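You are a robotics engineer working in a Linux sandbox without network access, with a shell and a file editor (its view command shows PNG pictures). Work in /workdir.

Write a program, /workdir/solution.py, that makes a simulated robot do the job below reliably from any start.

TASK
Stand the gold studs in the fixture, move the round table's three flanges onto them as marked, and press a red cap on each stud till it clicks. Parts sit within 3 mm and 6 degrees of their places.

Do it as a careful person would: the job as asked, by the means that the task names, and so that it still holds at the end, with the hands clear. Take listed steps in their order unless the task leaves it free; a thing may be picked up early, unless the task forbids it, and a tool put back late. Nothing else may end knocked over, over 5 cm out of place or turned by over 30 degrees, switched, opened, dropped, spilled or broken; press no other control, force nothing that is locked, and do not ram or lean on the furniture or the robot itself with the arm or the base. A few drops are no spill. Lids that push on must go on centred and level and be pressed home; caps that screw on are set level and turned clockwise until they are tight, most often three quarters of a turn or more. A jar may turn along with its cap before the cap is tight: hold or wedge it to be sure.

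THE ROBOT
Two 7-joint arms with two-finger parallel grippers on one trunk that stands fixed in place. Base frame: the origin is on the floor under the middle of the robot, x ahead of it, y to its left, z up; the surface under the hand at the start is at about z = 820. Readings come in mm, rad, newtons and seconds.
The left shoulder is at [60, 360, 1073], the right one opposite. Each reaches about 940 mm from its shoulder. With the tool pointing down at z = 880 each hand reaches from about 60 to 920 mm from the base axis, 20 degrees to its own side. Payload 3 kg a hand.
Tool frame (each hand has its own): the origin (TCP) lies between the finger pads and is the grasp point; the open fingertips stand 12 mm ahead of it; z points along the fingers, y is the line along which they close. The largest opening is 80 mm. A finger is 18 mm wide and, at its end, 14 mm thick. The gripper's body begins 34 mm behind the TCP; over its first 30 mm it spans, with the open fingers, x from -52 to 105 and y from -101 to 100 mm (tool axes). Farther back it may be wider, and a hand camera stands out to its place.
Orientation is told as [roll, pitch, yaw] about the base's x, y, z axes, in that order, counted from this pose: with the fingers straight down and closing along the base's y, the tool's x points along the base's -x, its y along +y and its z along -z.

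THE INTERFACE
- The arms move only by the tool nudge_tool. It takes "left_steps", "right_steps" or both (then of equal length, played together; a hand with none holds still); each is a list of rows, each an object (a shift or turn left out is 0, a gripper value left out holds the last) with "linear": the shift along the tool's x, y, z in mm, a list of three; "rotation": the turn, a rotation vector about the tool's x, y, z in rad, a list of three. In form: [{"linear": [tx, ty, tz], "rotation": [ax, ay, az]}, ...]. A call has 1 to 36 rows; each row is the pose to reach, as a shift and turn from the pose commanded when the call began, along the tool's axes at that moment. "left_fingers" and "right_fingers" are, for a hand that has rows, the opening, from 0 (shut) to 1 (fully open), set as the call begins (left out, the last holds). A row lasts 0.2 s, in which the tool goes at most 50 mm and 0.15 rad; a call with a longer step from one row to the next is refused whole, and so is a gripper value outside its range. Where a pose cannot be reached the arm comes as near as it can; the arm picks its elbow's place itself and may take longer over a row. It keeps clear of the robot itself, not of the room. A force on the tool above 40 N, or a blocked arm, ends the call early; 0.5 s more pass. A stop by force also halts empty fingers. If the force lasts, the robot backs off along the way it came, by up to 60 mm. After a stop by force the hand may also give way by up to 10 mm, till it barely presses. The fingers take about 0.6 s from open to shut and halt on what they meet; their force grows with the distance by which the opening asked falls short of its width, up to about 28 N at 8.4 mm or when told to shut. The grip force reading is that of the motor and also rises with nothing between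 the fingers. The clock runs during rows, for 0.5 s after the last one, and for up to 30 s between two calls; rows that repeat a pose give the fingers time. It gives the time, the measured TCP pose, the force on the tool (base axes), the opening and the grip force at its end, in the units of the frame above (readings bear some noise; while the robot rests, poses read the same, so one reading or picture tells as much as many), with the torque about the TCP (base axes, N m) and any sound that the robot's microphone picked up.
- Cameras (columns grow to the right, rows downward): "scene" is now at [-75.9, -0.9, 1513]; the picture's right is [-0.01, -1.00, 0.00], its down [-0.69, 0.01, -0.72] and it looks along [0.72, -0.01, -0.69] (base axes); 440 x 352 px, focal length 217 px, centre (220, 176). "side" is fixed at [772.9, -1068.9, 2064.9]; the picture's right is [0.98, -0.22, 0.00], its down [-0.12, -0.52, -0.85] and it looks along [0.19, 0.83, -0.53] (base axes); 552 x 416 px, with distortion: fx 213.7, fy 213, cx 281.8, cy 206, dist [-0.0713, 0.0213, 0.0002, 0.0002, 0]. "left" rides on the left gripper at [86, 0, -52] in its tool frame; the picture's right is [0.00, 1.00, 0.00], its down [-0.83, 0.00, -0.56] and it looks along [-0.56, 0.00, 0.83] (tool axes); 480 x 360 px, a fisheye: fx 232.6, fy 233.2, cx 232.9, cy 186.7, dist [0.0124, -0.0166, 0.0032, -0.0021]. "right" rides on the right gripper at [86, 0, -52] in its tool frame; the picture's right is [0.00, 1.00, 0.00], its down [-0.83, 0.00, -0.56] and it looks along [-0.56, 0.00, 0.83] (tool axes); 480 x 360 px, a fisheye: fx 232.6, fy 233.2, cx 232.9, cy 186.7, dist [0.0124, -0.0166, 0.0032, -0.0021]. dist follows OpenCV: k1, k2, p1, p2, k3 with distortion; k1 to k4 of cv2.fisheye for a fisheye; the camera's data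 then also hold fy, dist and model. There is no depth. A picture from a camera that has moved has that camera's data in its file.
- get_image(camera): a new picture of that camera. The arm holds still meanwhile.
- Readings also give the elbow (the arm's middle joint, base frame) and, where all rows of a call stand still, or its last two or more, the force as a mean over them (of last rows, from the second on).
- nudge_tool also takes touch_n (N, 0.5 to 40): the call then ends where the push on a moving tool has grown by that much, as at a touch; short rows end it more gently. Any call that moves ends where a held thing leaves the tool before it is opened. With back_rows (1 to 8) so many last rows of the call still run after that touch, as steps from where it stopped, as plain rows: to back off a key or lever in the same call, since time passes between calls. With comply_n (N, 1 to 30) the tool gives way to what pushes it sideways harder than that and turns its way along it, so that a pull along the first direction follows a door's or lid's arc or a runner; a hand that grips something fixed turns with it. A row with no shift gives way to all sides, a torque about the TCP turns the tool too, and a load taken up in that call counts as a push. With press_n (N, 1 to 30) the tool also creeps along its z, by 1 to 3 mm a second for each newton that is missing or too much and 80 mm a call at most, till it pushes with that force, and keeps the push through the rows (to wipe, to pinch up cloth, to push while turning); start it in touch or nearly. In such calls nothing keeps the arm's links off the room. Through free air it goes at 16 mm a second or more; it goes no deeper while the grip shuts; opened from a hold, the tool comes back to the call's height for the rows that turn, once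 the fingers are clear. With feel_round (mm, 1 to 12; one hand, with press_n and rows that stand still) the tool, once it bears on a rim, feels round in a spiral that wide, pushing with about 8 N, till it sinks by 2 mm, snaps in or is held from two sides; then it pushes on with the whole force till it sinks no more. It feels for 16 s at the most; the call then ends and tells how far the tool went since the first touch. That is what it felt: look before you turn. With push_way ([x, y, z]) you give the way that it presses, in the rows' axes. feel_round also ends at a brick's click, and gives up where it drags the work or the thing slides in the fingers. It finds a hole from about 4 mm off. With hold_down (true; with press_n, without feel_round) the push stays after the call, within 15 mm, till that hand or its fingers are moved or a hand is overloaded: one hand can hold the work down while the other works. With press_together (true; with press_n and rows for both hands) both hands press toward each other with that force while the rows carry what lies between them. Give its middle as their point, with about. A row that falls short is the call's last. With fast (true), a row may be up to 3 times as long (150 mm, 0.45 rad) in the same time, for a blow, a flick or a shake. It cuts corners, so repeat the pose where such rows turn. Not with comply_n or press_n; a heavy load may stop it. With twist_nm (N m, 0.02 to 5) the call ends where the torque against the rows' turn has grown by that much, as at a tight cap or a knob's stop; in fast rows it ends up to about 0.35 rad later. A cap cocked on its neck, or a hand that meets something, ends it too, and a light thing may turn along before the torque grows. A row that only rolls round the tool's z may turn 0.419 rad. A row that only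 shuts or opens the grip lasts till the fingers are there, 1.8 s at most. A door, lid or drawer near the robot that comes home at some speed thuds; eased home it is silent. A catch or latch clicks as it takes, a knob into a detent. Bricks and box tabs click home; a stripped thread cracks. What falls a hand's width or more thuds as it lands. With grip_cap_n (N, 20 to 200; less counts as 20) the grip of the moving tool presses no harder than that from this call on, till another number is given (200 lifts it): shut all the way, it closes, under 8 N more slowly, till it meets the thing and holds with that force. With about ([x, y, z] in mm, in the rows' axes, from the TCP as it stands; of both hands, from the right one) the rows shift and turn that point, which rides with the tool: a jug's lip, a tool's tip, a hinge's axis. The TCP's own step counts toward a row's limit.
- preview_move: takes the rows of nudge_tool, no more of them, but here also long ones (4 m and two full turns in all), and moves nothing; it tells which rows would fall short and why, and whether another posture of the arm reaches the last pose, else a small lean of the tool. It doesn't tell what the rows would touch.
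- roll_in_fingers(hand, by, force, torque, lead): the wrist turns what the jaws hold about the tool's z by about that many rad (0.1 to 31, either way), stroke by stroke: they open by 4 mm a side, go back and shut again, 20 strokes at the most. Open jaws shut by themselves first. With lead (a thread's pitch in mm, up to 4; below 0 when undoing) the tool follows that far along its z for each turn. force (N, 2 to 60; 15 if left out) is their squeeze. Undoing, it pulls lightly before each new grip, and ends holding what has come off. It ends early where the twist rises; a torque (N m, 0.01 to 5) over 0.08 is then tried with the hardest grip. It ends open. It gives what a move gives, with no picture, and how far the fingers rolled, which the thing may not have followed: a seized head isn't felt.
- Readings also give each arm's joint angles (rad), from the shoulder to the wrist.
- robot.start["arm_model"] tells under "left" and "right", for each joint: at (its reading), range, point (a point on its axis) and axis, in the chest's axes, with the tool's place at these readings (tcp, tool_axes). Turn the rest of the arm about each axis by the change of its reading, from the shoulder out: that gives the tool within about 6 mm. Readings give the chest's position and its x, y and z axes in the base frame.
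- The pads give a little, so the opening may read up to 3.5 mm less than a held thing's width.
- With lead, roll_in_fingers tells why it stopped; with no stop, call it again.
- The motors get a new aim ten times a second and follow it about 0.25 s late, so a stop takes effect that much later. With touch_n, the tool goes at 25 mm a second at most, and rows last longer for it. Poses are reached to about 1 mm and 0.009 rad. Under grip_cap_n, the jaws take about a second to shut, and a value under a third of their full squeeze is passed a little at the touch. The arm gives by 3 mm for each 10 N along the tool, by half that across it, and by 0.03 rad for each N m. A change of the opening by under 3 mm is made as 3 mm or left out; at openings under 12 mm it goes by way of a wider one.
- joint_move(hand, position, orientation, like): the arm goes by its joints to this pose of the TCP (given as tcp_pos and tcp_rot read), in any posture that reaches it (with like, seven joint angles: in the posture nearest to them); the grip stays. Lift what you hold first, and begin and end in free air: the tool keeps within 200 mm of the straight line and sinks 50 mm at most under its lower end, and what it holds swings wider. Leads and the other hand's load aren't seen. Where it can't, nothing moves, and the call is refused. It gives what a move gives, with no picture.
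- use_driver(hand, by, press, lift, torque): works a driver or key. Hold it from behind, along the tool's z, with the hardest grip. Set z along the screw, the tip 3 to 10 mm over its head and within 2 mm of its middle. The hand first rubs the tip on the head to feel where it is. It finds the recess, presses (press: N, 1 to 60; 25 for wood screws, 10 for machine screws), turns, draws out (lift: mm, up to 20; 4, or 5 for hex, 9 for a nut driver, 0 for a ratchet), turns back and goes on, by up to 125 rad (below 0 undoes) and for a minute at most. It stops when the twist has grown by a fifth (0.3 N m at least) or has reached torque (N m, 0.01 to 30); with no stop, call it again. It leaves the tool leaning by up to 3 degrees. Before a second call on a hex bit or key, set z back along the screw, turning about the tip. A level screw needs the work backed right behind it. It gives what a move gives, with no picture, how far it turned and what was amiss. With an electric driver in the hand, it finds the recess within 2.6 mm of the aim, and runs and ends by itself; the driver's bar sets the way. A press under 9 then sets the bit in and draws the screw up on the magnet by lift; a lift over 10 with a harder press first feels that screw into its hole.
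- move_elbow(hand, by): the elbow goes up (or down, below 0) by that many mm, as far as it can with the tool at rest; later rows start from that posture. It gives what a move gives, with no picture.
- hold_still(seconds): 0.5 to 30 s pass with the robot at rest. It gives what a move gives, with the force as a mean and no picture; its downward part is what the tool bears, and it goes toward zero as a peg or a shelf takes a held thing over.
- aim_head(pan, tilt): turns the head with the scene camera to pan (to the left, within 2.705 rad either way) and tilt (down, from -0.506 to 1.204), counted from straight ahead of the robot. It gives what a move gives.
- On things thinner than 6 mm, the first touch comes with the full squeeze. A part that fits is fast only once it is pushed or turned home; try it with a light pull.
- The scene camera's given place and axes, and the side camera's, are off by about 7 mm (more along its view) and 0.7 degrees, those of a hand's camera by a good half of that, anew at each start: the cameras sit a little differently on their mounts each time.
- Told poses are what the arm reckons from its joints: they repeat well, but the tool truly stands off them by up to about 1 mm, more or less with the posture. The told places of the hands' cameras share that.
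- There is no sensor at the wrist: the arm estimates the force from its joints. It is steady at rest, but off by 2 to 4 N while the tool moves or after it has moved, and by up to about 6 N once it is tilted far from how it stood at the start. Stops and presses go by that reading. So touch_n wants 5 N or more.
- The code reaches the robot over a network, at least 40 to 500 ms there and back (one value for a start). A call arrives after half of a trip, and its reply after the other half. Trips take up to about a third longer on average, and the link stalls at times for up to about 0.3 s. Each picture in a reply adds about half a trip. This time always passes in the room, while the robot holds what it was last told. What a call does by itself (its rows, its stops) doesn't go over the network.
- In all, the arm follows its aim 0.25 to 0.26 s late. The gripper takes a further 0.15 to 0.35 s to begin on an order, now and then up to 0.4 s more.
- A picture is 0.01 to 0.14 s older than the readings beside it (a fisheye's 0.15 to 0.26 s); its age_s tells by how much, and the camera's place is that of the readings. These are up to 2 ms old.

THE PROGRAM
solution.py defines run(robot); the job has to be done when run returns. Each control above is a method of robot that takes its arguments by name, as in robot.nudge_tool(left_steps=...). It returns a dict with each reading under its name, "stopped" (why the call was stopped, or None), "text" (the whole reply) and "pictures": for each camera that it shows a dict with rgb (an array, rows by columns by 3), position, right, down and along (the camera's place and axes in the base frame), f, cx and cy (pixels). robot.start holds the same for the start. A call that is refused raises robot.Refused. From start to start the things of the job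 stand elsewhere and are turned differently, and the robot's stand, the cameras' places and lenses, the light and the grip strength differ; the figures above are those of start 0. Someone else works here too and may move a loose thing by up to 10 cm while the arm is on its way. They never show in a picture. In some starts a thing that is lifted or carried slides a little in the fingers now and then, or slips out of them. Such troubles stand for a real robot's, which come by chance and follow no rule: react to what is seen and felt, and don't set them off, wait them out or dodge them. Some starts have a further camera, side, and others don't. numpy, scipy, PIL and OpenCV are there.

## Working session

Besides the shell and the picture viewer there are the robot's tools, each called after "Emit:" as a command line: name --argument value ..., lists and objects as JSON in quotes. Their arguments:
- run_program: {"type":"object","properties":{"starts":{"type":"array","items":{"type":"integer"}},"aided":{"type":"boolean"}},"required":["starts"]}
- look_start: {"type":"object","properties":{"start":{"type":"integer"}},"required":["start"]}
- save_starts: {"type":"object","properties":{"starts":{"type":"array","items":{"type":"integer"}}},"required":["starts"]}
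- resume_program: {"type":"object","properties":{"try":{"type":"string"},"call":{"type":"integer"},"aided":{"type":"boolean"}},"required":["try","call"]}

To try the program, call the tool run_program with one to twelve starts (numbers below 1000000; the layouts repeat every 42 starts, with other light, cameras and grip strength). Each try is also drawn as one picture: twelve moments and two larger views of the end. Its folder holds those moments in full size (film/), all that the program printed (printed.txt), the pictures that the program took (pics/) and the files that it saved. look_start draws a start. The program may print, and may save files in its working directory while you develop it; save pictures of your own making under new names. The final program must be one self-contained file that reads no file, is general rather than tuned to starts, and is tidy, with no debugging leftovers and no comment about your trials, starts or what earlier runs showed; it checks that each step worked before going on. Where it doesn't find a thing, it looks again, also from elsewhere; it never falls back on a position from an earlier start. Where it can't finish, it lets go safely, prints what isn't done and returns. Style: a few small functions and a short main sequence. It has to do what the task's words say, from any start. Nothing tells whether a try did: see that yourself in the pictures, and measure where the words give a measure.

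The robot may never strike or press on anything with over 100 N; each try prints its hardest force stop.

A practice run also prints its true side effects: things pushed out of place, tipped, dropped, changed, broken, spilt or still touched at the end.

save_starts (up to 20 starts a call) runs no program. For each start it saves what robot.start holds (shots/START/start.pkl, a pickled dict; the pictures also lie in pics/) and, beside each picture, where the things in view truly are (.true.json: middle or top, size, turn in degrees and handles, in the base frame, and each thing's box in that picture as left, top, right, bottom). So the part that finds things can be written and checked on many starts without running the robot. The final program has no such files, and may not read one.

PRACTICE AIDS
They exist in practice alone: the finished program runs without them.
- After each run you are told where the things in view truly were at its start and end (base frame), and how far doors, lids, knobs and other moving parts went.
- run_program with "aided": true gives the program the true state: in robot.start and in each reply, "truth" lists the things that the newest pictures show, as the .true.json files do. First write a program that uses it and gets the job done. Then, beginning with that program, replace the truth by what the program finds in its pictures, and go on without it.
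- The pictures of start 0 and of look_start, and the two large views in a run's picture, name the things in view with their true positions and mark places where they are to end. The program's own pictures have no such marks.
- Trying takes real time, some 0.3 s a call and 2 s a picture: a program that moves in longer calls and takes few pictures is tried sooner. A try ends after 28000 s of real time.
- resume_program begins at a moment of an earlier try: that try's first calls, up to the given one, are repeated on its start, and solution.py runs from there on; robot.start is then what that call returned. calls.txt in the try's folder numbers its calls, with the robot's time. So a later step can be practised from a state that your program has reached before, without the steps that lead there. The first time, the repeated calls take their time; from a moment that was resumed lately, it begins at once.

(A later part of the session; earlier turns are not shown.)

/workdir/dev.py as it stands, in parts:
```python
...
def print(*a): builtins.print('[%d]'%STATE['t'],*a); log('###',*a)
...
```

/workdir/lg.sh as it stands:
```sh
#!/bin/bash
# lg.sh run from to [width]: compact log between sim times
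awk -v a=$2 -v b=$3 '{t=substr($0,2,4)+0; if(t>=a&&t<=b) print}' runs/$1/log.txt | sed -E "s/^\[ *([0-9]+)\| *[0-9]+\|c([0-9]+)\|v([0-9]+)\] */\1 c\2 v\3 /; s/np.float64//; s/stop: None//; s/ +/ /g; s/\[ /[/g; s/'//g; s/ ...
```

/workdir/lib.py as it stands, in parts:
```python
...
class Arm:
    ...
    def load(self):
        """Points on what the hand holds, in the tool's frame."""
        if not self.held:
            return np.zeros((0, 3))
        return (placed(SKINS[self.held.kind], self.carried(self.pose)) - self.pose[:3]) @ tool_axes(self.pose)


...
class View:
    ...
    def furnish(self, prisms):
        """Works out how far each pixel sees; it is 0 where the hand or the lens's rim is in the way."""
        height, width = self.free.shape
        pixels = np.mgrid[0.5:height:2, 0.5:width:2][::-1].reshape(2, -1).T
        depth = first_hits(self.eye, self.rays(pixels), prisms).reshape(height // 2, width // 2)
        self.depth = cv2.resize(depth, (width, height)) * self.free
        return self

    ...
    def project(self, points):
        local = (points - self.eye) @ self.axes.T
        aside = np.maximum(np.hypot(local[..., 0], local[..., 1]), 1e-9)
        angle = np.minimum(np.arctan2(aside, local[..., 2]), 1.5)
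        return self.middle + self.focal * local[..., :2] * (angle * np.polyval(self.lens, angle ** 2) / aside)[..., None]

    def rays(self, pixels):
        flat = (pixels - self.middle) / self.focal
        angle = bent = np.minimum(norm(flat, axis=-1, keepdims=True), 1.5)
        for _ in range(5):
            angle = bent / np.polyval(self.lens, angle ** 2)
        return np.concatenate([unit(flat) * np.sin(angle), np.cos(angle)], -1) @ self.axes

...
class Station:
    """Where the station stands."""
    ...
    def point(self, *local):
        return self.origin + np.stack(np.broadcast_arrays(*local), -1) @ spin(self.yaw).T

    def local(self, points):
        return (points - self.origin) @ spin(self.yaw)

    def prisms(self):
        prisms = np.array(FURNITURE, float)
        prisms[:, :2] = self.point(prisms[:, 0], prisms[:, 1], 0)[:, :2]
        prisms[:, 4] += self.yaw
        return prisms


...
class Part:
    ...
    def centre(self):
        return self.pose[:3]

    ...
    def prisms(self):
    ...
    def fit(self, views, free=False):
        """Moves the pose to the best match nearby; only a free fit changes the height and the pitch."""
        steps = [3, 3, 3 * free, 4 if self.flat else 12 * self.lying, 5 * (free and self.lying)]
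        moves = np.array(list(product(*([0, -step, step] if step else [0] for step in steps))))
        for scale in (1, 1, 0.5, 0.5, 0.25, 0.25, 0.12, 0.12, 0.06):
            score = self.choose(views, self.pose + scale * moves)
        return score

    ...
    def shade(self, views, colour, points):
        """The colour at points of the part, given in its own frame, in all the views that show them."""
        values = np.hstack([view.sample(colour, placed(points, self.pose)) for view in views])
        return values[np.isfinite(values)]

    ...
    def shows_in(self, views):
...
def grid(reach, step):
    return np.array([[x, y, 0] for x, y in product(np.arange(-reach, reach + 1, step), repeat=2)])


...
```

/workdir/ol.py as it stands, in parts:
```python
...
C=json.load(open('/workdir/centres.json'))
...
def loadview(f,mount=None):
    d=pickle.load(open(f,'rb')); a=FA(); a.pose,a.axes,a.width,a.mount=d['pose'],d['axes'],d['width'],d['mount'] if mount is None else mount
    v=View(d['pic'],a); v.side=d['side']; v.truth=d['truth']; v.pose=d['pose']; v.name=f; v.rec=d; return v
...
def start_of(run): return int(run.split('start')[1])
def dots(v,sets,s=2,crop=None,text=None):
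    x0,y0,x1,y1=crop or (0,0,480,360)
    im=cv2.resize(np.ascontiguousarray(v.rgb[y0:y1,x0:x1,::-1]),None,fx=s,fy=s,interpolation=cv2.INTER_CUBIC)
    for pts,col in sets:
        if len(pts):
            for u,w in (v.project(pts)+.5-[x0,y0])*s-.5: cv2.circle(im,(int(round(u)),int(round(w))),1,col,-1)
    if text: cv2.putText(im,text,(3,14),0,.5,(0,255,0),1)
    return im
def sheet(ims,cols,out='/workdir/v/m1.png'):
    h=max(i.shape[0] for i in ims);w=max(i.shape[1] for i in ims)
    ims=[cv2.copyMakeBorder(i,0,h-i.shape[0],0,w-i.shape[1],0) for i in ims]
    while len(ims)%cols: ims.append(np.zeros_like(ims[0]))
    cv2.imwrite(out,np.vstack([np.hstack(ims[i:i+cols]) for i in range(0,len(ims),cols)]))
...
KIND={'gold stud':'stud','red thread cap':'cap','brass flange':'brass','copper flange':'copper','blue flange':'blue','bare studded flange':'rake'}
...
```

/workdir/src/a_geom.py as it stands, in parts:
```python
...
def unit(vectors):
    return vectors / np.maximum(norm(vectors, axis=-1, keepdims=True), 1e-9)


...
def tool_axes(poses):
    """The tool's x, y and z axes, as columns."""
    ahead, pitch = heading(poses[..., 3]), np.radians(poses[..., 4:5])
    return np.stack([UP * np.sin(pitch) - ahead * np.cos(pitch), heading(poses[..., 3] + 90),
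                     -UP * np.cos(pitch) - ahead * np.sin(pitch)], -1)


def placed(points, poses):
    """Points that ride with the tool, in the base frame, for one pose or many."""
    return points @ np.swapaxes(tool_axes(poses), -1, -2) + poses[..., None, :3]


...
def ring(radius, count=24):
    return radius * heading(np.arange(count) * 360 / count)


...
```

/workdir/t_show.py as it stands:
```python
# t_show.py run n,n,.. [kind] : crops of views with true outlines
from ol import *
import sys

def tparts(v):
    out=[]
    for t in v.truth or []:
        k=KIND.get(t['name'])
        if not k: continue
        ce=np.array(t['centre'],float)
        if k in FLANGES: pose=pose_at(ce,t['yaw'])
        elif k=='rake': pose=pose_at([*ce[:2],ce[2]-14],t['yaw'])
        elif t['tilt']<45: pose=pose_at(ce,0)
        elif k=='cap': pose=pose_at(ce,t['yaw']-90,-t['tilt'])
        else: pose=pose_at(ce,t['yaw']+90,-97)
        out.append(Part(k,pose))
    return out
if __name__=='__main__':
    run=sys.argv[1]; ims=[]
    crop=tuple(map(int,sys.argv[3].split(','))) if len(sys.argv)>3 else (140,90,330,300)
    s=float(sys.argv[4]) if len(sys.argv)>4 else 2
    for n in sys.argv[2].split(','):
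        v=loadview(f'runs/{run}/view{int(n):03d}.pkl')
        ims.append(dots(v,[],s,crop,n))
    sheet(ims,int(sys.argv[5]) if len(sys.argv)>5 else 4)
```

View /workdir/v/m1.png

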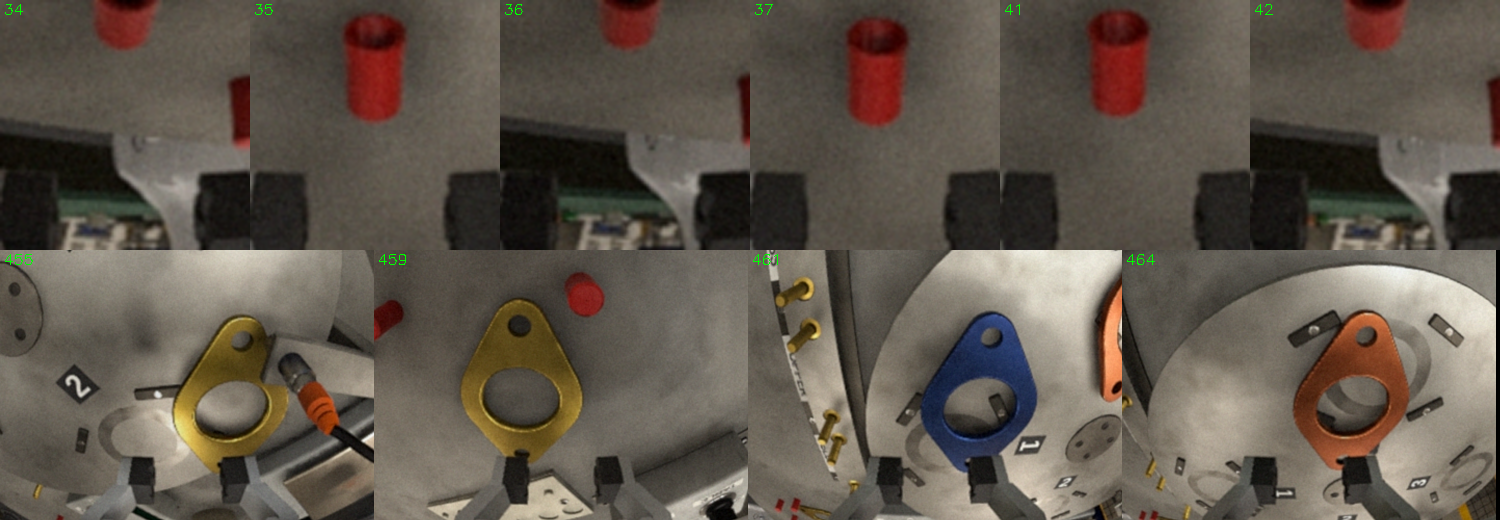

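```bash
cd /workdir && cat > t_x.py <<'EOF'
from ol import *
S=Station(np.array([715.,275,0]),0.)
def ortho(v,z,x0,x1,y0,y1,res):
    X,Y=np.meshgrid(np.arange(x1,x0,-res),np.arange(y1,y0,-res),indexing='ij')
    px=v.project(S.point(X,Y,z+0*X)).astype(np.float32)
    im=cv2.remap(np.ascontiguousarray(v.rgb[...,::-1]),px,None,cv2.INTER_CUBIC)
    for x in range(int(np.ceil(x0/50))*50,x1,50):
        cv2.line(im,(0,int((x1-x)/res)),(12,int((x1-x)/res)),(0,255,0)); cv2.putText(im,str(x),(14,int((x1-x)/res)+4),0,.4,(0,255,0))
        for y in range(int(np.ceil(y0/50))*50,y1,50): cv2.circle(im,(int((y1-y)/res),int((x1-x)/res)),1,(0,255,0),-1)
    for y in range(int(np.ceil(y0/50))*50,y1,50): cv2.putText(im,str(y),(int((y1-y)/res)-10,12),0,.4,(0,255,0))
    return im
if __name__=='__main__':
    ims=[ortho(loadview(f'runs/023_start32/view{n:03d}.pkl'),890,-200,200,-260,200,.8) for n in (3,4,5,455,461,464)]
    sheet(ims,3)
EOF
cp t_x.py orth2.py; python t_x.py
```

```text
(no output)
```

View /workdir/v/m1.png

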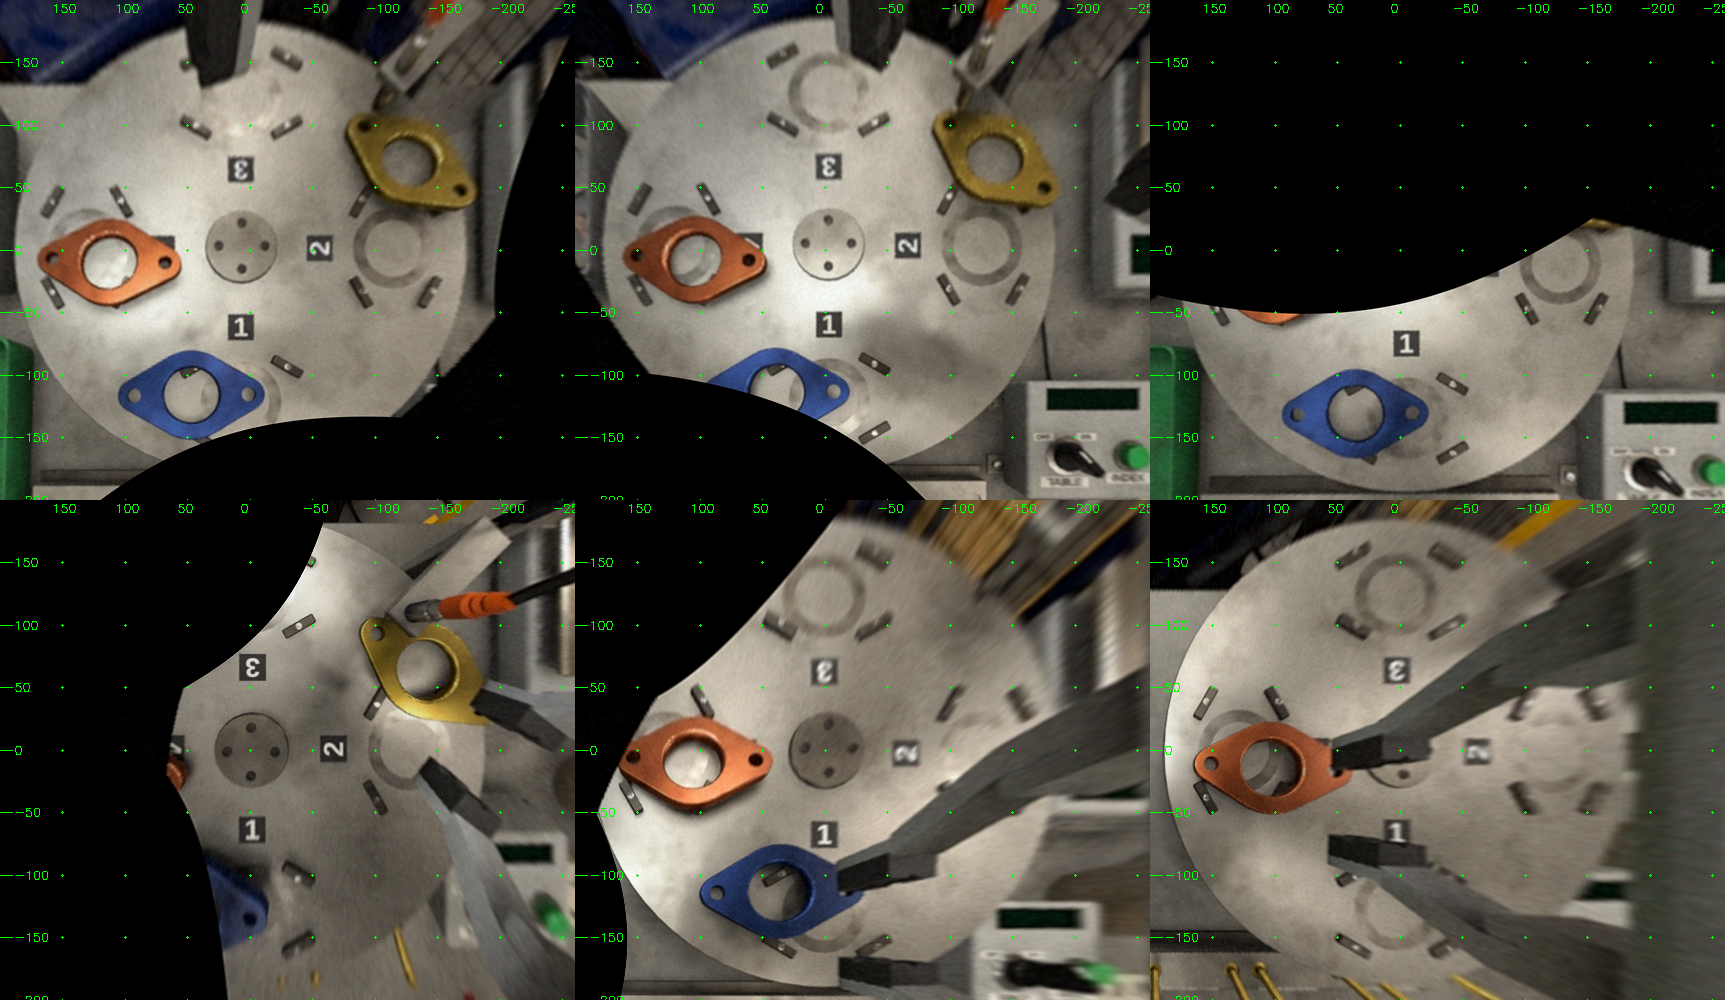

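```bash
cd /workdir && python t_show.py 023_start32 4,455,457,458 0,0,480,360 1.6 2
```

```text
(no output)
```

View /workdir/v/m1.png

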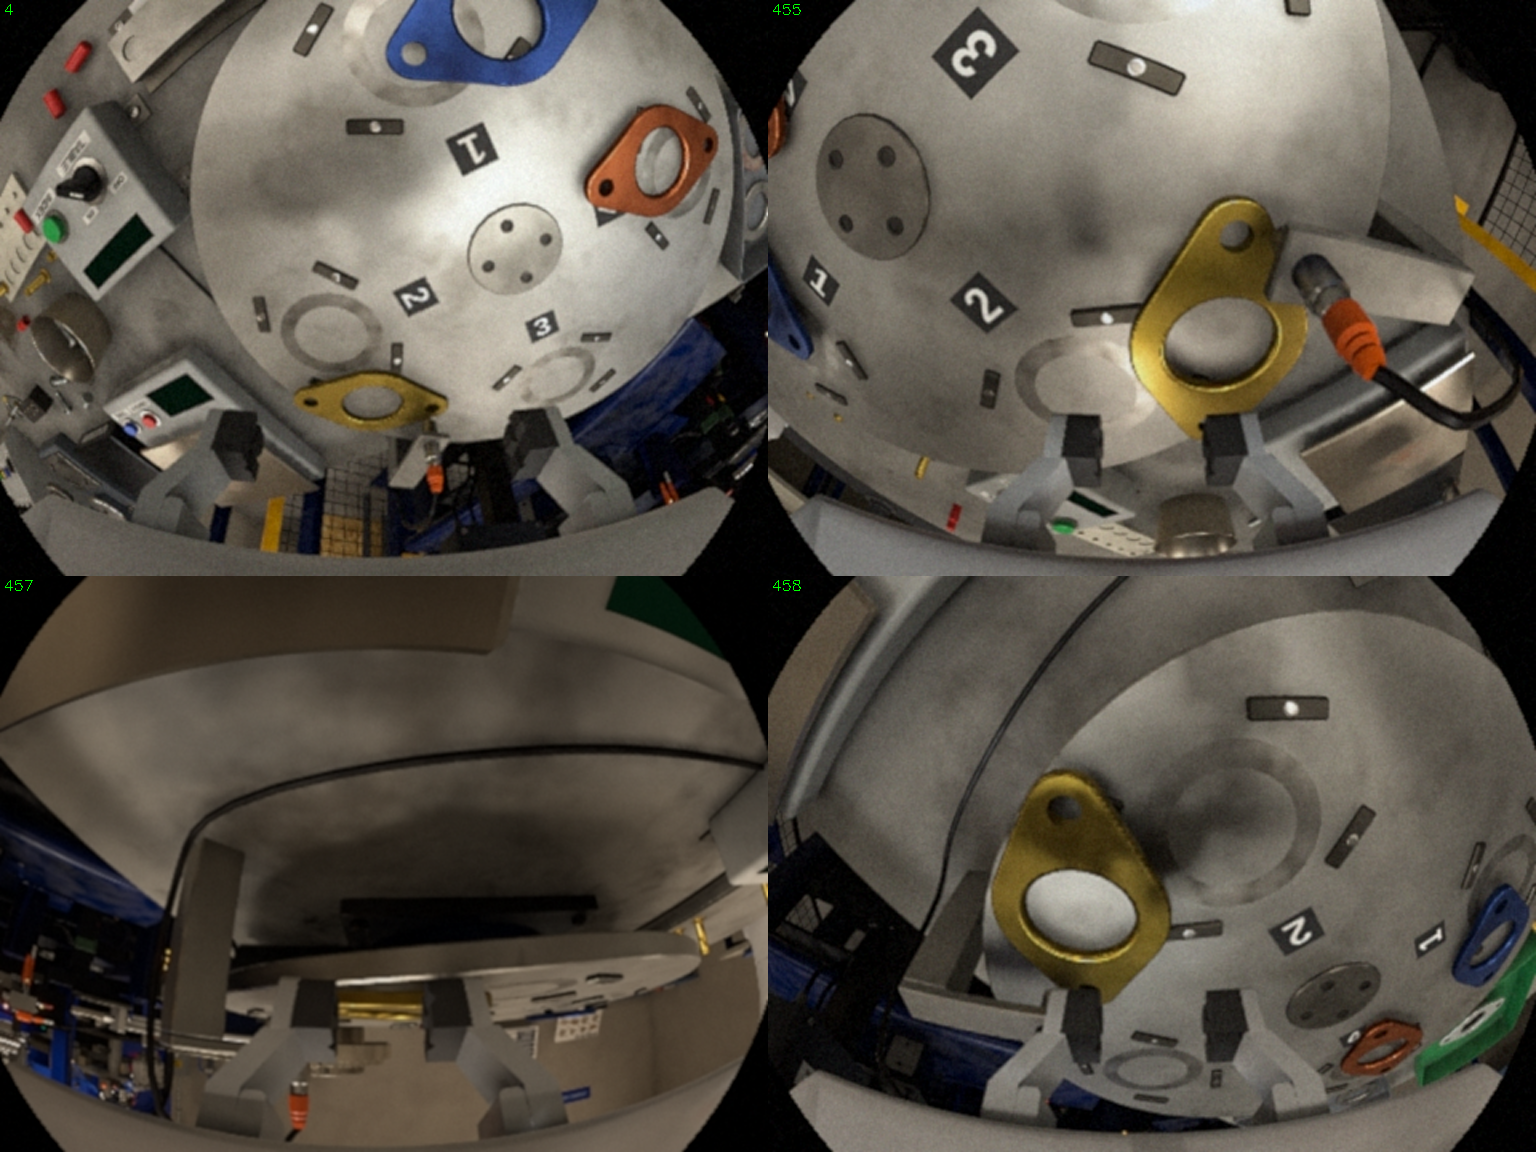

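```bash
cd /workdir && cat > t_x.py <<'EOF'
from ol import *
from t_show import tparts
S=Station(np.array([715.,275,0]),0.)
m=loadview('runs/023_start32/view455.pkl').rec['mount']
V={n:loadview(f'runs/023_start32/view{n:03d}.pkl',m if n!=457 else None) for n in (4,455,457,458)}
OFF={4:(0,0),455:(768,0),457:(0,576),458:(768,576)}
def tri(**px):
    A=np.zeros((3,3));b=np.zeros(3);R=[]
    for k,p in px.items():
        n=int(k[1:]);v=V[n];r=v.rays((np.array(p)-OFF[n]+.5)/1.6-.5);P=np.eye(3)-np.outer(r,r);A+=P;b+=P@v.eye;R.append((P,v.eye))
    x=np.linalg.solve(A,b); return S.local(x),np.array([norm(P@(x-e)) for P,e in R])
print(tri(v455=(1289,229),v4=(447,437)));print(tri(v455=(1272,300),v4=(421,434)));print(tri(v455=(1453,321),v4=(390,484),v458=(902,983)));print(tri(v455=(1474,274),v4=(414,489)))
print('plug top',tri(v455=(1372,368),v4=(436,492),v457=(298,1127)))
for z in (888,892):
  for p in ((1091,53),(1184,84)): 
    v=V[455];r=v.rays((np.array(p)-OFF[455]+.5)/1.6-.5);print(z,S.local(v.eye+r*(z-v.eye[2])/r[2]))
print('block',tri(v455=(1105,318),v4=(397,357),v458=(1188,932)),tri(v455=(989,389),v4=(336,277),v458=(1353,839)),tri(v455=(1137,67),v4=(507,378)))
print('hubcap',tri(v455=(886,156),v4=(525,278)))
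# cap ends
R=[]
for run,cx in (('023_start28',815.8),('023_start32',715)):
    S=Station(np.array([cx,275,0]),0.)
    for f in sorted(glob.glob(f'runs/{run}/view*.pkl'))[16:]:
        v=loadview(f); ps=[p for p in tparts(v) if p.kind=='cap' and norm(p.centre-v.eye)<175]
        if not ps: continue
        v.furnish(S.prisms())
        for p in ps:
            t=[t for t in v.truth if norm(np.array(t['centre'])-p.centre)<1 and KIND.get(t['name'])=='cap'][0]
            if 5<t['tilt']<85 or t['tilt']>95: continue
            if norm(p.centre-v.tcp)>20: p.fit([v])
            facing=tool_axes(p.pose)[:,2]@unit(v.eye-p.centre); end=[0,0,12*np.sign(facing)]
            bore,rim=(p.shade([v],'light',q+end) for q in (grid(2,1)*1.2,ring(6.1)))
            if min(len(bore),len(rim))>12 and abs(facing)>.5: R.append((facing,norm(p.centre-v.eye),np.percentile(bore,20)/np.percentile(rim,35),p.lying,int(f[-7:-4])))
R=np.array(R); np.save('/tmp/R.npy',R)
for lo,hi in ((.5,.62),(.62,.7),(.7,.8),(.8,.9),(.9,1.01)):
    for sg in (1,-1):
        k=(R[:,0]*sg>lo)&(R[:,0]*sg<=hi)
        if k.any(): print(lo,'open' if sg>0 else 'closed',k.sum(),np.percentile(R[k,2],[0,5,50,95,100]))
EOF
python t_x.py
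```

```text
(array([107.93, -95.06, 915.19]), array([0.15, 0.15]))
(array([  93.48, -110.83,  915.81]), array([0.94, 0.94]))
(array([ 151.44, -166.78,  915.86]), array([2.41, 0.19, 2.28]))
(array([ 164.6 , -149.59,  919.49]), array([0.5, 0.5]))
plug top (array([ 107.6 , -108.53,  957.12]), array([0.76, 0.89, 0.3 ]))
888 [ 92.01 -27.15 888.  ]
888 [107.48 -51.14 888.  ]
892 [ 92.27 -27.68 892.  ]
892 [107.2  -50.83 892.  ]
block (array([  37.21, -100.  ,  890.32]), array([0.85, 1.18, 0.99])) (array([-37.68, -99.54, 890.83]), array([0.87, 0.52, 0.96])) (array([ 99.66, -38.57, 889.55]), array([0.4, 0.4]))
hubcap (array([ 19.09,  -1.29, 891.34]), array([0.28, 0.28]))
0.5 open 25 [0.75 0.92 1.15 1.33 1.35]
0.5 closed 119 [0.6  0.82 1.08 1.38 1.49]
0.62 open 55 [0.9  1.   1.15 1.28 1.35]
0.62 closed 124 [0.71 0.87 1.17 1.37 1.46]
0.7 open 14 [0.39 0.42 0.79 1.13 1.41]
0.7 closed 92 [0.37 0.61 1.13 1.58 1.78]
0.8 open 17 [0.24 0.4  0.51 0.91 0.93]
0.8 closed 82 [0.13 0.38 0.94 1.33 1.74]
0.9 open 60 [0.16 0.33 0.42 0.74 1.05]
0.9 closed 107 [0.23 0.34 1.04 1.38 1.63]
```

```bash
cd /workdir && cat > t_cap.py <<'EOF'
from ol import *
from t_show import tparts
import sys
R=[]
for run in sys.argv[1:]:
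    S=Station(np.array([*C[str(start_of(run)%42)],0.]),0.); last=[]
    for f in sorted(glob.glob(f'runs/{run}/view*.pkl'))[16:]:
        v=loadview(f); ps=[p for p in tparts(v) if p.kind=='cap' and norm(p.centre-v.eye)<150]
        if not ps: continue
        v.furnish(S.prisms())
        for p in ps:
            if abs(abs(p.pose[4])-90)>5 and p.pose[4]!=0: continue
            if any(norm(v.pose-a)<8 and norm(p.centre-b)<5 for a,b in last): continue
            last.append((v.pose,p.centre.copy()))
            held=norm(p.centre-v.tcp)<20
            if not held:
                p.fit([v])
                if not p.shows_in([v]): continue
            facing=tool_axes(p.pose)[:,2]@unit(v.eye-p.centre); end=[0,0,12*np.sign(facing)]
            bore,rim=(p.shade([v],'light',q+end) for q in (grid(2,1)*1.2,ring(6.1)))
            if min(len(bore),len(rim))>12 and abs(facing)>.62:
                u,w=v.project(placed(np.array([end]),p.pose)[0]).round().astype(int)
                if 30<u<450 and 30<w<330:
                    r=np.percentile(bore,20)/np.percentile(rim,35)
                    im=dots(v,[],1.9,(u-28,w-28,u+28,w+28)); cv2.putText(im,'%+.2f %.2f%s'%(facing,r,'H'*int(held)),(1,10),0,.38,(0,255,0)); R.append((facing,r,im))
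R.sort(key=lambda r:(r[0]>0,r[1])); print(len(R))
op=[r for r in R if r[0]>0]; cl=[r for r in R if r[0]<0]
sheet([r[2] for r in cl[:42]+op[-42:]],14)
EOF
python t_cap.py 023_start28 023_start32
```

```text
166
```

View /workdir/v/m1.png

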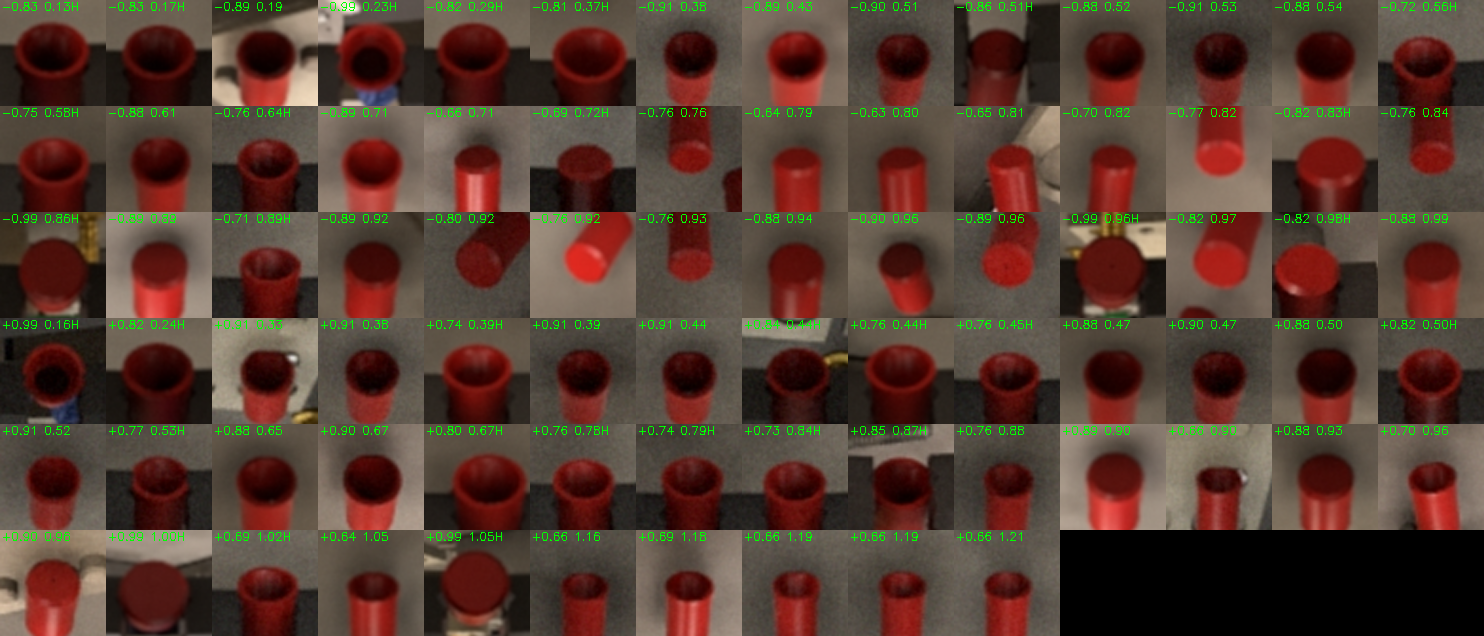

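```bash
cd /workdir && python - <<'EOF'
s=open('t_cap.py').read()
s=s.replace("R.append((facing,r,im))","""R.append((facing,r,im))
                    v.maps['R']=cv2.GaussianBlur(v.rgb.astype(np.float32),(0,0),.6); v.maps['R']=v.maps['R'][...,0]-v.maps['R'][...,1]
                    lab=(facing<0 and r<.715 and abs(facing)>.7) or (facing>0 and not (facing>.87 and r>.85))
                    if not held:
                        fs=[]
                        for col in ('light','R'):
                            for rr in (2.5,4):
                                inner=p.shade([v],col,np.vstack([ring(rr,12),ring(rr/2,8)])+end); rim=p.shade([v],col,ring(5.9)+end)
                                fs.append(np.percentile(inner,15)/np.percentile(rim,50))
                            fs.append(np.percentile(inner,10)/np.percentile(inner,90))
                        F.append([lab,abs(facing),r]+fs)""").replace("R=[]\n","R=[];F=[]\n")
s=s[:s.index("R.sort")]+"""
F=np.array(F)
for lo,hi in ((.62,.72),(.72,.85),(.85,1)):
    for lab in (1,0):
        k=(F[:,0]==lab)&(F[:,1]>lo)&(F[:,1]<=hi)
        if k.any(): print(lo,lab,k.sum(),'min',F[k,2:].min(0),'max',F[k,2:].max(0))
"""
open('t_x.py','w').write(s)
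EOF
python t_x.py 023_start28 023_start32
```

```text
0.62 1 8 min [0.9  0.86 0.63 0.46 0.76 0.76 0.62] max [1.21 1.19 0.93 0.55 1.02 0.96 0.81]
0.62 0 14 min [0.71 0.72 0.69 0.46 0.8  0.81 0.68] max [1.25 1.2  1.12 0.96 1.58 1.48 0.95]
0.72 1 1 min [0.88 0.78 0.57 0.39 0.98 0.91 0.69] max [0.88 0.78 0.57 0.39 0.98 0.91 0.69]
0.72 0 45 min [0.76 0.76 0.78 0.75 0.9  0.86 0.74] max [1.78 1.43 1.4  0.98 1.41 1.39 0.98]
0.85 1 19 min [0.19 0.21 0.19 0.15 0.36 0.31 0.29] max [0.71 0.67 0.54 0.5  0.93 0.78 0.61]
0.85 0 38 min [0.89 0.79 0.75 0.71 0.86 0.84 0.7 ] max [1.63 1.35 1.33 0.97 1.21 1.22 0.98]
```

```bash
cd /workdir && ./lg.sh 023_start28 1003 1400 200 | grep -v "{f: (0\|{f: 0.0\|touch_n: 7\|{f: 0.3\|{f: 0.4" | grep -v " grasp \| set_aside" | sed 's/stop: stopped in row \([0-9]*\) (left hand): the force on the tool changed by as.*/T\1/' | head -70
```

```text
1003 c688 v100 confirm copper[-338.6 -82.6 823. 119.8 0. ] sup 0.88 0.91 err [1. -0.4 0. ] tyaw 121.0 tilt 0
1003 c688 v100 inspect 
1012 c696 v102 review 2 lacking [] stud[-239.2 195.3 850.5 0. 0. ] stud[-238.7 104.4 851. 30.1 0.3] stud[-239.6 71.4 852.9 -29.8 0.3] stud[-239.4 -22.1 851. 59.9 -0.1] stud[-241.1 -55.3 851. -59.2 0. 
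1021 c704 v104 review 2 lacking [] cap[-434.8 -189.4 832. 500.1 0. ] cap[-428.7 -147. 832. 15.4 0. ] stud[-239.4 197.4 850.5 0. 0. ] stud[-238.7 104.4 851. 30.1 0.3] stud[-239.5 71. 852.9 -29.8 0.3] s
1030 c712 v106 review 2 lacking [] cap[-430.8 -277.3 832. 108.5 0. ] cap[-434.8 -189.4 832. 500.1 0. ] cap[-428.5 -147. 832. 15.4 0. ] stud[-238.7 104.4 851. 30.1 0.3] stud[-240.4 70.5 852.9 -29.8 0.3
1030 c712 v106 tidy stud[-239.8 -53.8 853.2 -59.2 0. ] 2.4 
1037 c718 v107 confirm stud[-240.2 -53.3 853.2 -59.2 0. ] sup 1.00 0.86 err [0.5 -0.2 2.2] tyaw -8.0 tilt 0
1051 c725 v107 nudge l {touch_n: 6} @ [-429.7 -235.6 849.9] F [-0.3 -1.6 2.5] w 8.6 T13
1055 c729 v108 confirm stud[-429.4 -236.7 838.5 -69.1 0. ] sup 1.00 0.91 err [1.1 -0.3 0.5] tyaw -18.0 tilt 0
1055 c729 v108 seat_stud stud[-429.4 -236.7 838.5 -69.1 0. ] 
1060 c735 v109 confirm stud[-429.5 -236.7 838.5 -69.1 0. ] sup 1.00 0.90 err [0.9 -0.3 0.5] tyaw -18.0 tilt 0
1072 c742 v109 nudge l {touch_n: 6} @ [-240.1 -53.4 860.2] F [0.2 -0.8 1.1] w 8.9 T9
1076 c746 v110 confirm stud[-239.4 -54.2 851. -69.1 -0.2] sup 0.96 0.91 err [1.3 -1.1 0. ] tyaw -18.0 tilt 0
1076 c746 v110 lay_flange blue[-338.9 -234.4 823. 89.5 0. ] 
1083 c753 v111 confirm blue[-338.9 -235.5 823. 89.8 0. ] sup 0.89 0.83 err [0.5 -0.3 0. ] tyaw -90.0 tilt 0
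1093 c761 v112 examine True blue[-239.7 -99.6 892.5 90.1 0.3] grip [-0.8 28.1 10.2 180.3 0. ] err [1.9 -0.5 -0.5] tyaw -90.0 tilt 0
1099 c765 v112 nudge l {touch_n: 6} @ [-268.2 -98.3 856.6] F [0.9 -0.9 0.2] w 16.6 
1102 c767 v112 press_home blue[-240. -100. 844. 89.7 0.2] 
1112 c774 v112 nudge l {touch_n: 6} @ [-240. -99.4 854.3] F [-1. -1.8 1.7] w 34.6 T13
1114 c775 v112 nudge l {press_n: 10} @ [-239.9 -99.5 854.2] F [-2.8 -0.2 9.3] w 34.3 
1115 c776 v112 lay_flange brass[-339. -367.8 823. 118.9 0. ] 
1124 c783 v113 confirm brass[-339. -367.7 823. 119.2 0. ] sup 0.90 0.92 err [0.3 -0.4 0. ] tyaw 120.0 tilt 0
1132 c789 v113 nudge l {} @ [-361.8 -378. 903. ] F [-0.5 -1.9 1.1] w 0.0 stop: stopped in row 1 (left hand): the held thing left the tool; the comman 
1132 c789 v113 ### Setback: the left hand did not get there (stopped in row 1 (left hand): the held thing left the tool; the commanded pose is now the measured one)
1132 c789 v113 recover 
1134 c791 v113 look_round [453.4 -102.6 835. ] 
1142 c799 v115 review 2 lacking [] cap[-430.2 -432.4 832. 110.7 0. ] cap[-430.1 -277.9 832. 108.5 0. ] cap[-431.4 -387.7 832. 481.9 0. ] cap[-434.8 -189.4 832. 500.1 0. ] cap[-428.4 -499.3 832. 377.6 
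1142 c799 v115 lay_flange copper[-339. -82.2 823. 120.8 0. ] 
1151 c805 v116 confirm copper[-339. -82.8 823. 119.3 0. ] sup 0.90 0.90 err [0.7 -0.6 0. ] tyaw 121.0 tilt 0
1161 c813 v117 examine True copper[-240.9 26.4 891.8 91.8 0.1] grip [0.8 26.3 11. 180.1 0. ] err [-0.1 0.5 2.8] tyaw 92.0 tilt 1
1167 c817 v117 nudge l {touch_n: 6} @ [-266.7 24.5 858.9] F [-0.1 -1.4 -0.9] w 16.6 
1170 c819 v117 press_home copper[-240. 25. 844. 89.9 0.1] 
1180 c826 v117 nudge l {touch_n: 6} @ [-239.6 25.2 854.2] F [0. -1.9 1.8] w 34.6 T13
1182 c827 v117 nudge l {press_n: 10} @ [-239.7 25.1 854.1] F [-3.1 -0.1 12.5] w 34.6 
1183 c828 v117 lay_flange brass[-372.1 -385.3 823. 115. 0. ] 
1192 c835 v118 confirm brass[-372.3 -385.9 823. 114.8 0. ] sup 0.89 0.93 err [-0.1 -0.6 0. ] tyaw 115.0 tilt 0
1205 c843 v119 examine True brass[-239.3 148.3 892.5 88.8 0.6] grip [-0.8 28. 10.7 178.7 0.5] err [1.8 -0.7 0.5] tyaw 89.0 tilt 0
1210 c847 v119 nudge l {touch_n: 6} @ [-268.1 150.3 858. ] F [0.3 -0.7 -1.5] w 16.6 
1213 c849 v119 press_home brass[-240. 150. 844. 90.1 0.1] 
1223 c856 v119 nudge l {touch_n: 6} @ [-239.9 149.5 854.4] F [-0.5 -1.6 3.2] w 34.6 T13
1225 c857 v119 nudge l {press_n: 10} @ [-239.9 149.5 854.3] F [-2. -1.6 8.7] w 34.6 
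1226 c858 v119 inspect 
1234 c867 v121 review 2 lacking [] stud[-239.4 197.4 850.5 0. 0. ] stud[-238.7 104.4 851. 30.1 0.3] stud[-240.4 70.5 852.9 -29.8 0.3] stud[-238.3 -21.4 851. 59.9 -0.1] stud[-239.4 -54.2 851. -69.1 -0.
1243 c875 v123 review 2 lacking [] cap[-434.8 -189.4 832. 500.1 0. ] cap[-428.5 -147. 832. 15.4 0. ] stud[-239.4 197.4 850.5 0. 0. ] stud[-238.7 104.4 851. 30.1 0.3] stud[-240.4 70.5 852.9 -29.8 0.3] 
1252 c883 v125 review 2 lacking [] cap[-430.1 -277.9 832. 108.5 0. ] cap[-434.8 -189.4 832. 500.1 0. ] cap[-429.1 -147.2 832. 15.4 0. ] stud[-238.7 104.4 851. 30.1 0.3] stud[-240.4 70.5 852.9 -29.8 0.
1252 c883 v125 cap_stud cap[-430.2 -432.4 832. 110.7 0. ] 
1259 c889 v126 confirm cap[-431. -432.7 832. 110.7 0. ] sup 1.00 0.93 err [0.2 -0.4 0. ] tyaw 135.0 tilt 0
1275 c898 v126 nudge l {touch_n: 6} @ [-239.8 195.2 890.7] F [1.4 -2.7 0.1] w 13.2 T5
1286 c899 v126 nudge l {press_n: 8, feel_round: 3} @ [-243.4 193.2 870.2] F [2.1 -0.2 0.7] w 13.2 stop: stopped in row 4 (left hand): it sank and bears again, or is held from time_s: 1286.5
1288 c900 v126 nudge l {press_n: 15} @ [-241.9 193.8 869.2] F [0.8 1.1 16. ] w 13.2 
1289 c901 v126 nudge l {press_n: 20} @ [-241.3 193.9 867.9] F [2.5 0. 20.6] w 13.2 snap 
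1293 c903 v126 cap_stud cap[-430.1 -277.9 832. 108.5 0. ] 
1300 c910 v127 confirm cap[-430.8 -277.3 832. 108.5 0. ] sup 1.00 0.94 err [0.6 0. 0. ] tyaw 140.0 tilt 0
1316 c918 v127 nudge l {touch_n: 6} @ [-239.9 103.9 869.7] F [0.4 -2.5 0.8] w 13.2 
1317 c919 v127 nudge l {press_n: 15} @ [-239.6 104.1 867.9] F [-2.2 -1.6 12.7] w 13.2 snap 
1320 c921 v127 cap_stud cap[-431.4 -387.7 832. 481.9 0. ] 
1329 c928 v128 confirm cap[-431.2 -387.9 832. 481.9 0. ] sup 1.00 0.90 err [1. 0.5 0. ] tyaw 120.0 tilt 0
1345 c936 v128 nudge l {touch_n: 6} @ [-240.2 70.9 870.5] F [0. -2.3 2. ] w 13.2 T12
1346 c937 v128 nudge l {press_n: 15} @ [-239.4 70.6 870.1] F [-1.2 -1.1 14.1] w 13.2 
1348 c938 v128 nudge l {press_n: 20} @ [-239.5 70.5 869. ] F [-3.1 -0.7 19.3] w 13.2 snap 
1351 c940 v128 cap_stud cap[-434.8 -189.4 832. 500.1 0. ] 
1357 c946 v129 ### Setback: a cap is not where it was
1357 c946 v129 recover 
1360 c948 v129 look_round [380.7 85.9 835. ] 
1367 c956 v131 review 2 lacking [] cap[-428.7 -147.3 832. 15.4 0. ] stud[-240.4 70.5 852.9 -29.8 0.3] stud[-238.3 -21.4 851. 59.9 -0.1] stud[-238.3 -145.8 851. 171.5 0.4] stud[-239.4 -54.2 851. -69.1 
1367 c956 v131 tidy cap[-440.9 -187.5 827. 156.3 -90. ] 2.4 
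1374 c961 v132 confirm cap[-439.6 -188.1 827. 156.3 -90. ] sup 1.00 0.94 err [1.9 -0.7 0. ] tyaw -114.0 tilt 90
1382 c966 v133 examine True cap[-440.5 -186.1 868.1 326.3 -90. ] grip [0.4 -0. 11.1 530. -59.9] err [4. 1.3 0.1] tyaw -114.0 tilt 91
1389 c970 v133 nudge l {touch_n: 6} @ [-425.5 -299.2 837.4] F [0.2 -1.3 -0.1] w 13.0 
1393 c974 v134 confirm cap[-431.4 -303. 827. 390.5 -90. ] sup 1.00 0.92 err [0.9 1.4 0. ] tyaw -60.0 tilt 90
```

```bash
cd /workdir && cat > t_hist.py <<'EOF'
# t_hist.py run kind x y [radius]: true history near a station place
from ol import *
import sys
run,kind,x,y=sys.argv[1:5]; R=float(sys.argv[5]) if len(sys.argv)>5 else 25; c=np.array([*C[str(start_of(run)%42)],0.]); last=None
for f in sorted(glob.glob(f'runs/{run}/view*.pkl')):
    d=pickle.load(open(f,'rb'))
    now=[(tuple(int(a) for a in np.array(t['centre'])-c),t['tilt'],t['yaw']) for t in d['truth'] or [] if KIND.get(t['name'])==kind and norm(np.array(t['centre'][:2])-c[:2]-[float(x),float(y)])<R]
    if now and now!=last: print(f[-7:-4],now); last=now
    elif now: print(f[-7:-4],end=' ')
EOF
python t_hist.py 023_start28 cap -437 -188; ./lg.sh 023_start28 1400 1600 150 | grep "press_n\|touch_n: 6\|###\|^[0-9]* c[0-9]* v[0-9]* [a-z_]* cap" | cut -c1-110 | grep -v "grasp\|confirm"
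```

```text
042 [((-441, -187, 827), 90, -114.0)]
043 044 045 046 047 048 049 050 051 052 053 054 055 056 057 058 059 060 061 062 063 064 065 066 067 068 069 070 071 072 073 074 075 076 077 078 079 080 081 082 083 084 085 086 087 088 089 090 091 092 093 094 095 096 097 098 099 100 101 102 103 104 105 106 107 108 109 110 111 112 113 114 115 116 117 118 119 120 121 122 123 124 125 126 127 128 129 130 131 132 [((-444, -187, 868), 91, -114.0)]
1428 c995 v137 nudge l {touch_n: 6} @ [-421.8 -297.9 843.3] F [1.1 -2.5 -1.2] w 13.0 
1432 c999 v138 cap_stud cap[-428.4 -499.3 832. 377.6 0. ] 
1454 c1013 v139 nudge l {touch_n: 6} @ [-239.6 -20.6 869.4] F [0.3 -1.5 1.6] w 13.2 stop: stopped in row 13 (l
1456 c1014 v139 nudge l {press_n: 15} @ [-239.8 -20.8 868.1] F [-0.9 0.1 13. ] w 13.2 snap 
1459 c1016 v139 cap_stud cap[-428.7 -147.3 832. 15.4 0. ] 
1478 c1030 v140 nudge l {touch_n: 6} @ [-239.7 -53.6 869.3] F [-0.3 -0.3 2.7] w 13.2 
1480 c1031 v140 nudge l {press_n: 15} @ [-239.2 -53.8 868.8] F [-2.5 -0.6 15.7] w 13.2 
1481 c1032 v140 nudge l {press_n: 20} @ [-239.2 -54. 867.9] F [-5.6 -0.9 19. ] w 13.2 snap 
1484 c1034 v140 cap_stud cap[-428.4 -302.2 832. 410.1 0. ] 
1505 c1049 v141 nudge l {touch_n: 6} @ [-240.3 -146.1 869.5] F [-0.3 -2. 4.1] w 13.2 
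1506 c1050 v141 nudge l {press_n: 15} @ [-239.3 -146. 869.1] F [-3.1 -1.5 16.4] w 13.2 
1508 c1051 v141 nudge l {press_n: 20} @ [-239.1 -146. 868.1] F [-2.8 -1.1 20.4] w 13.2 snap 
1539 c1077 v147 ### Done.
```

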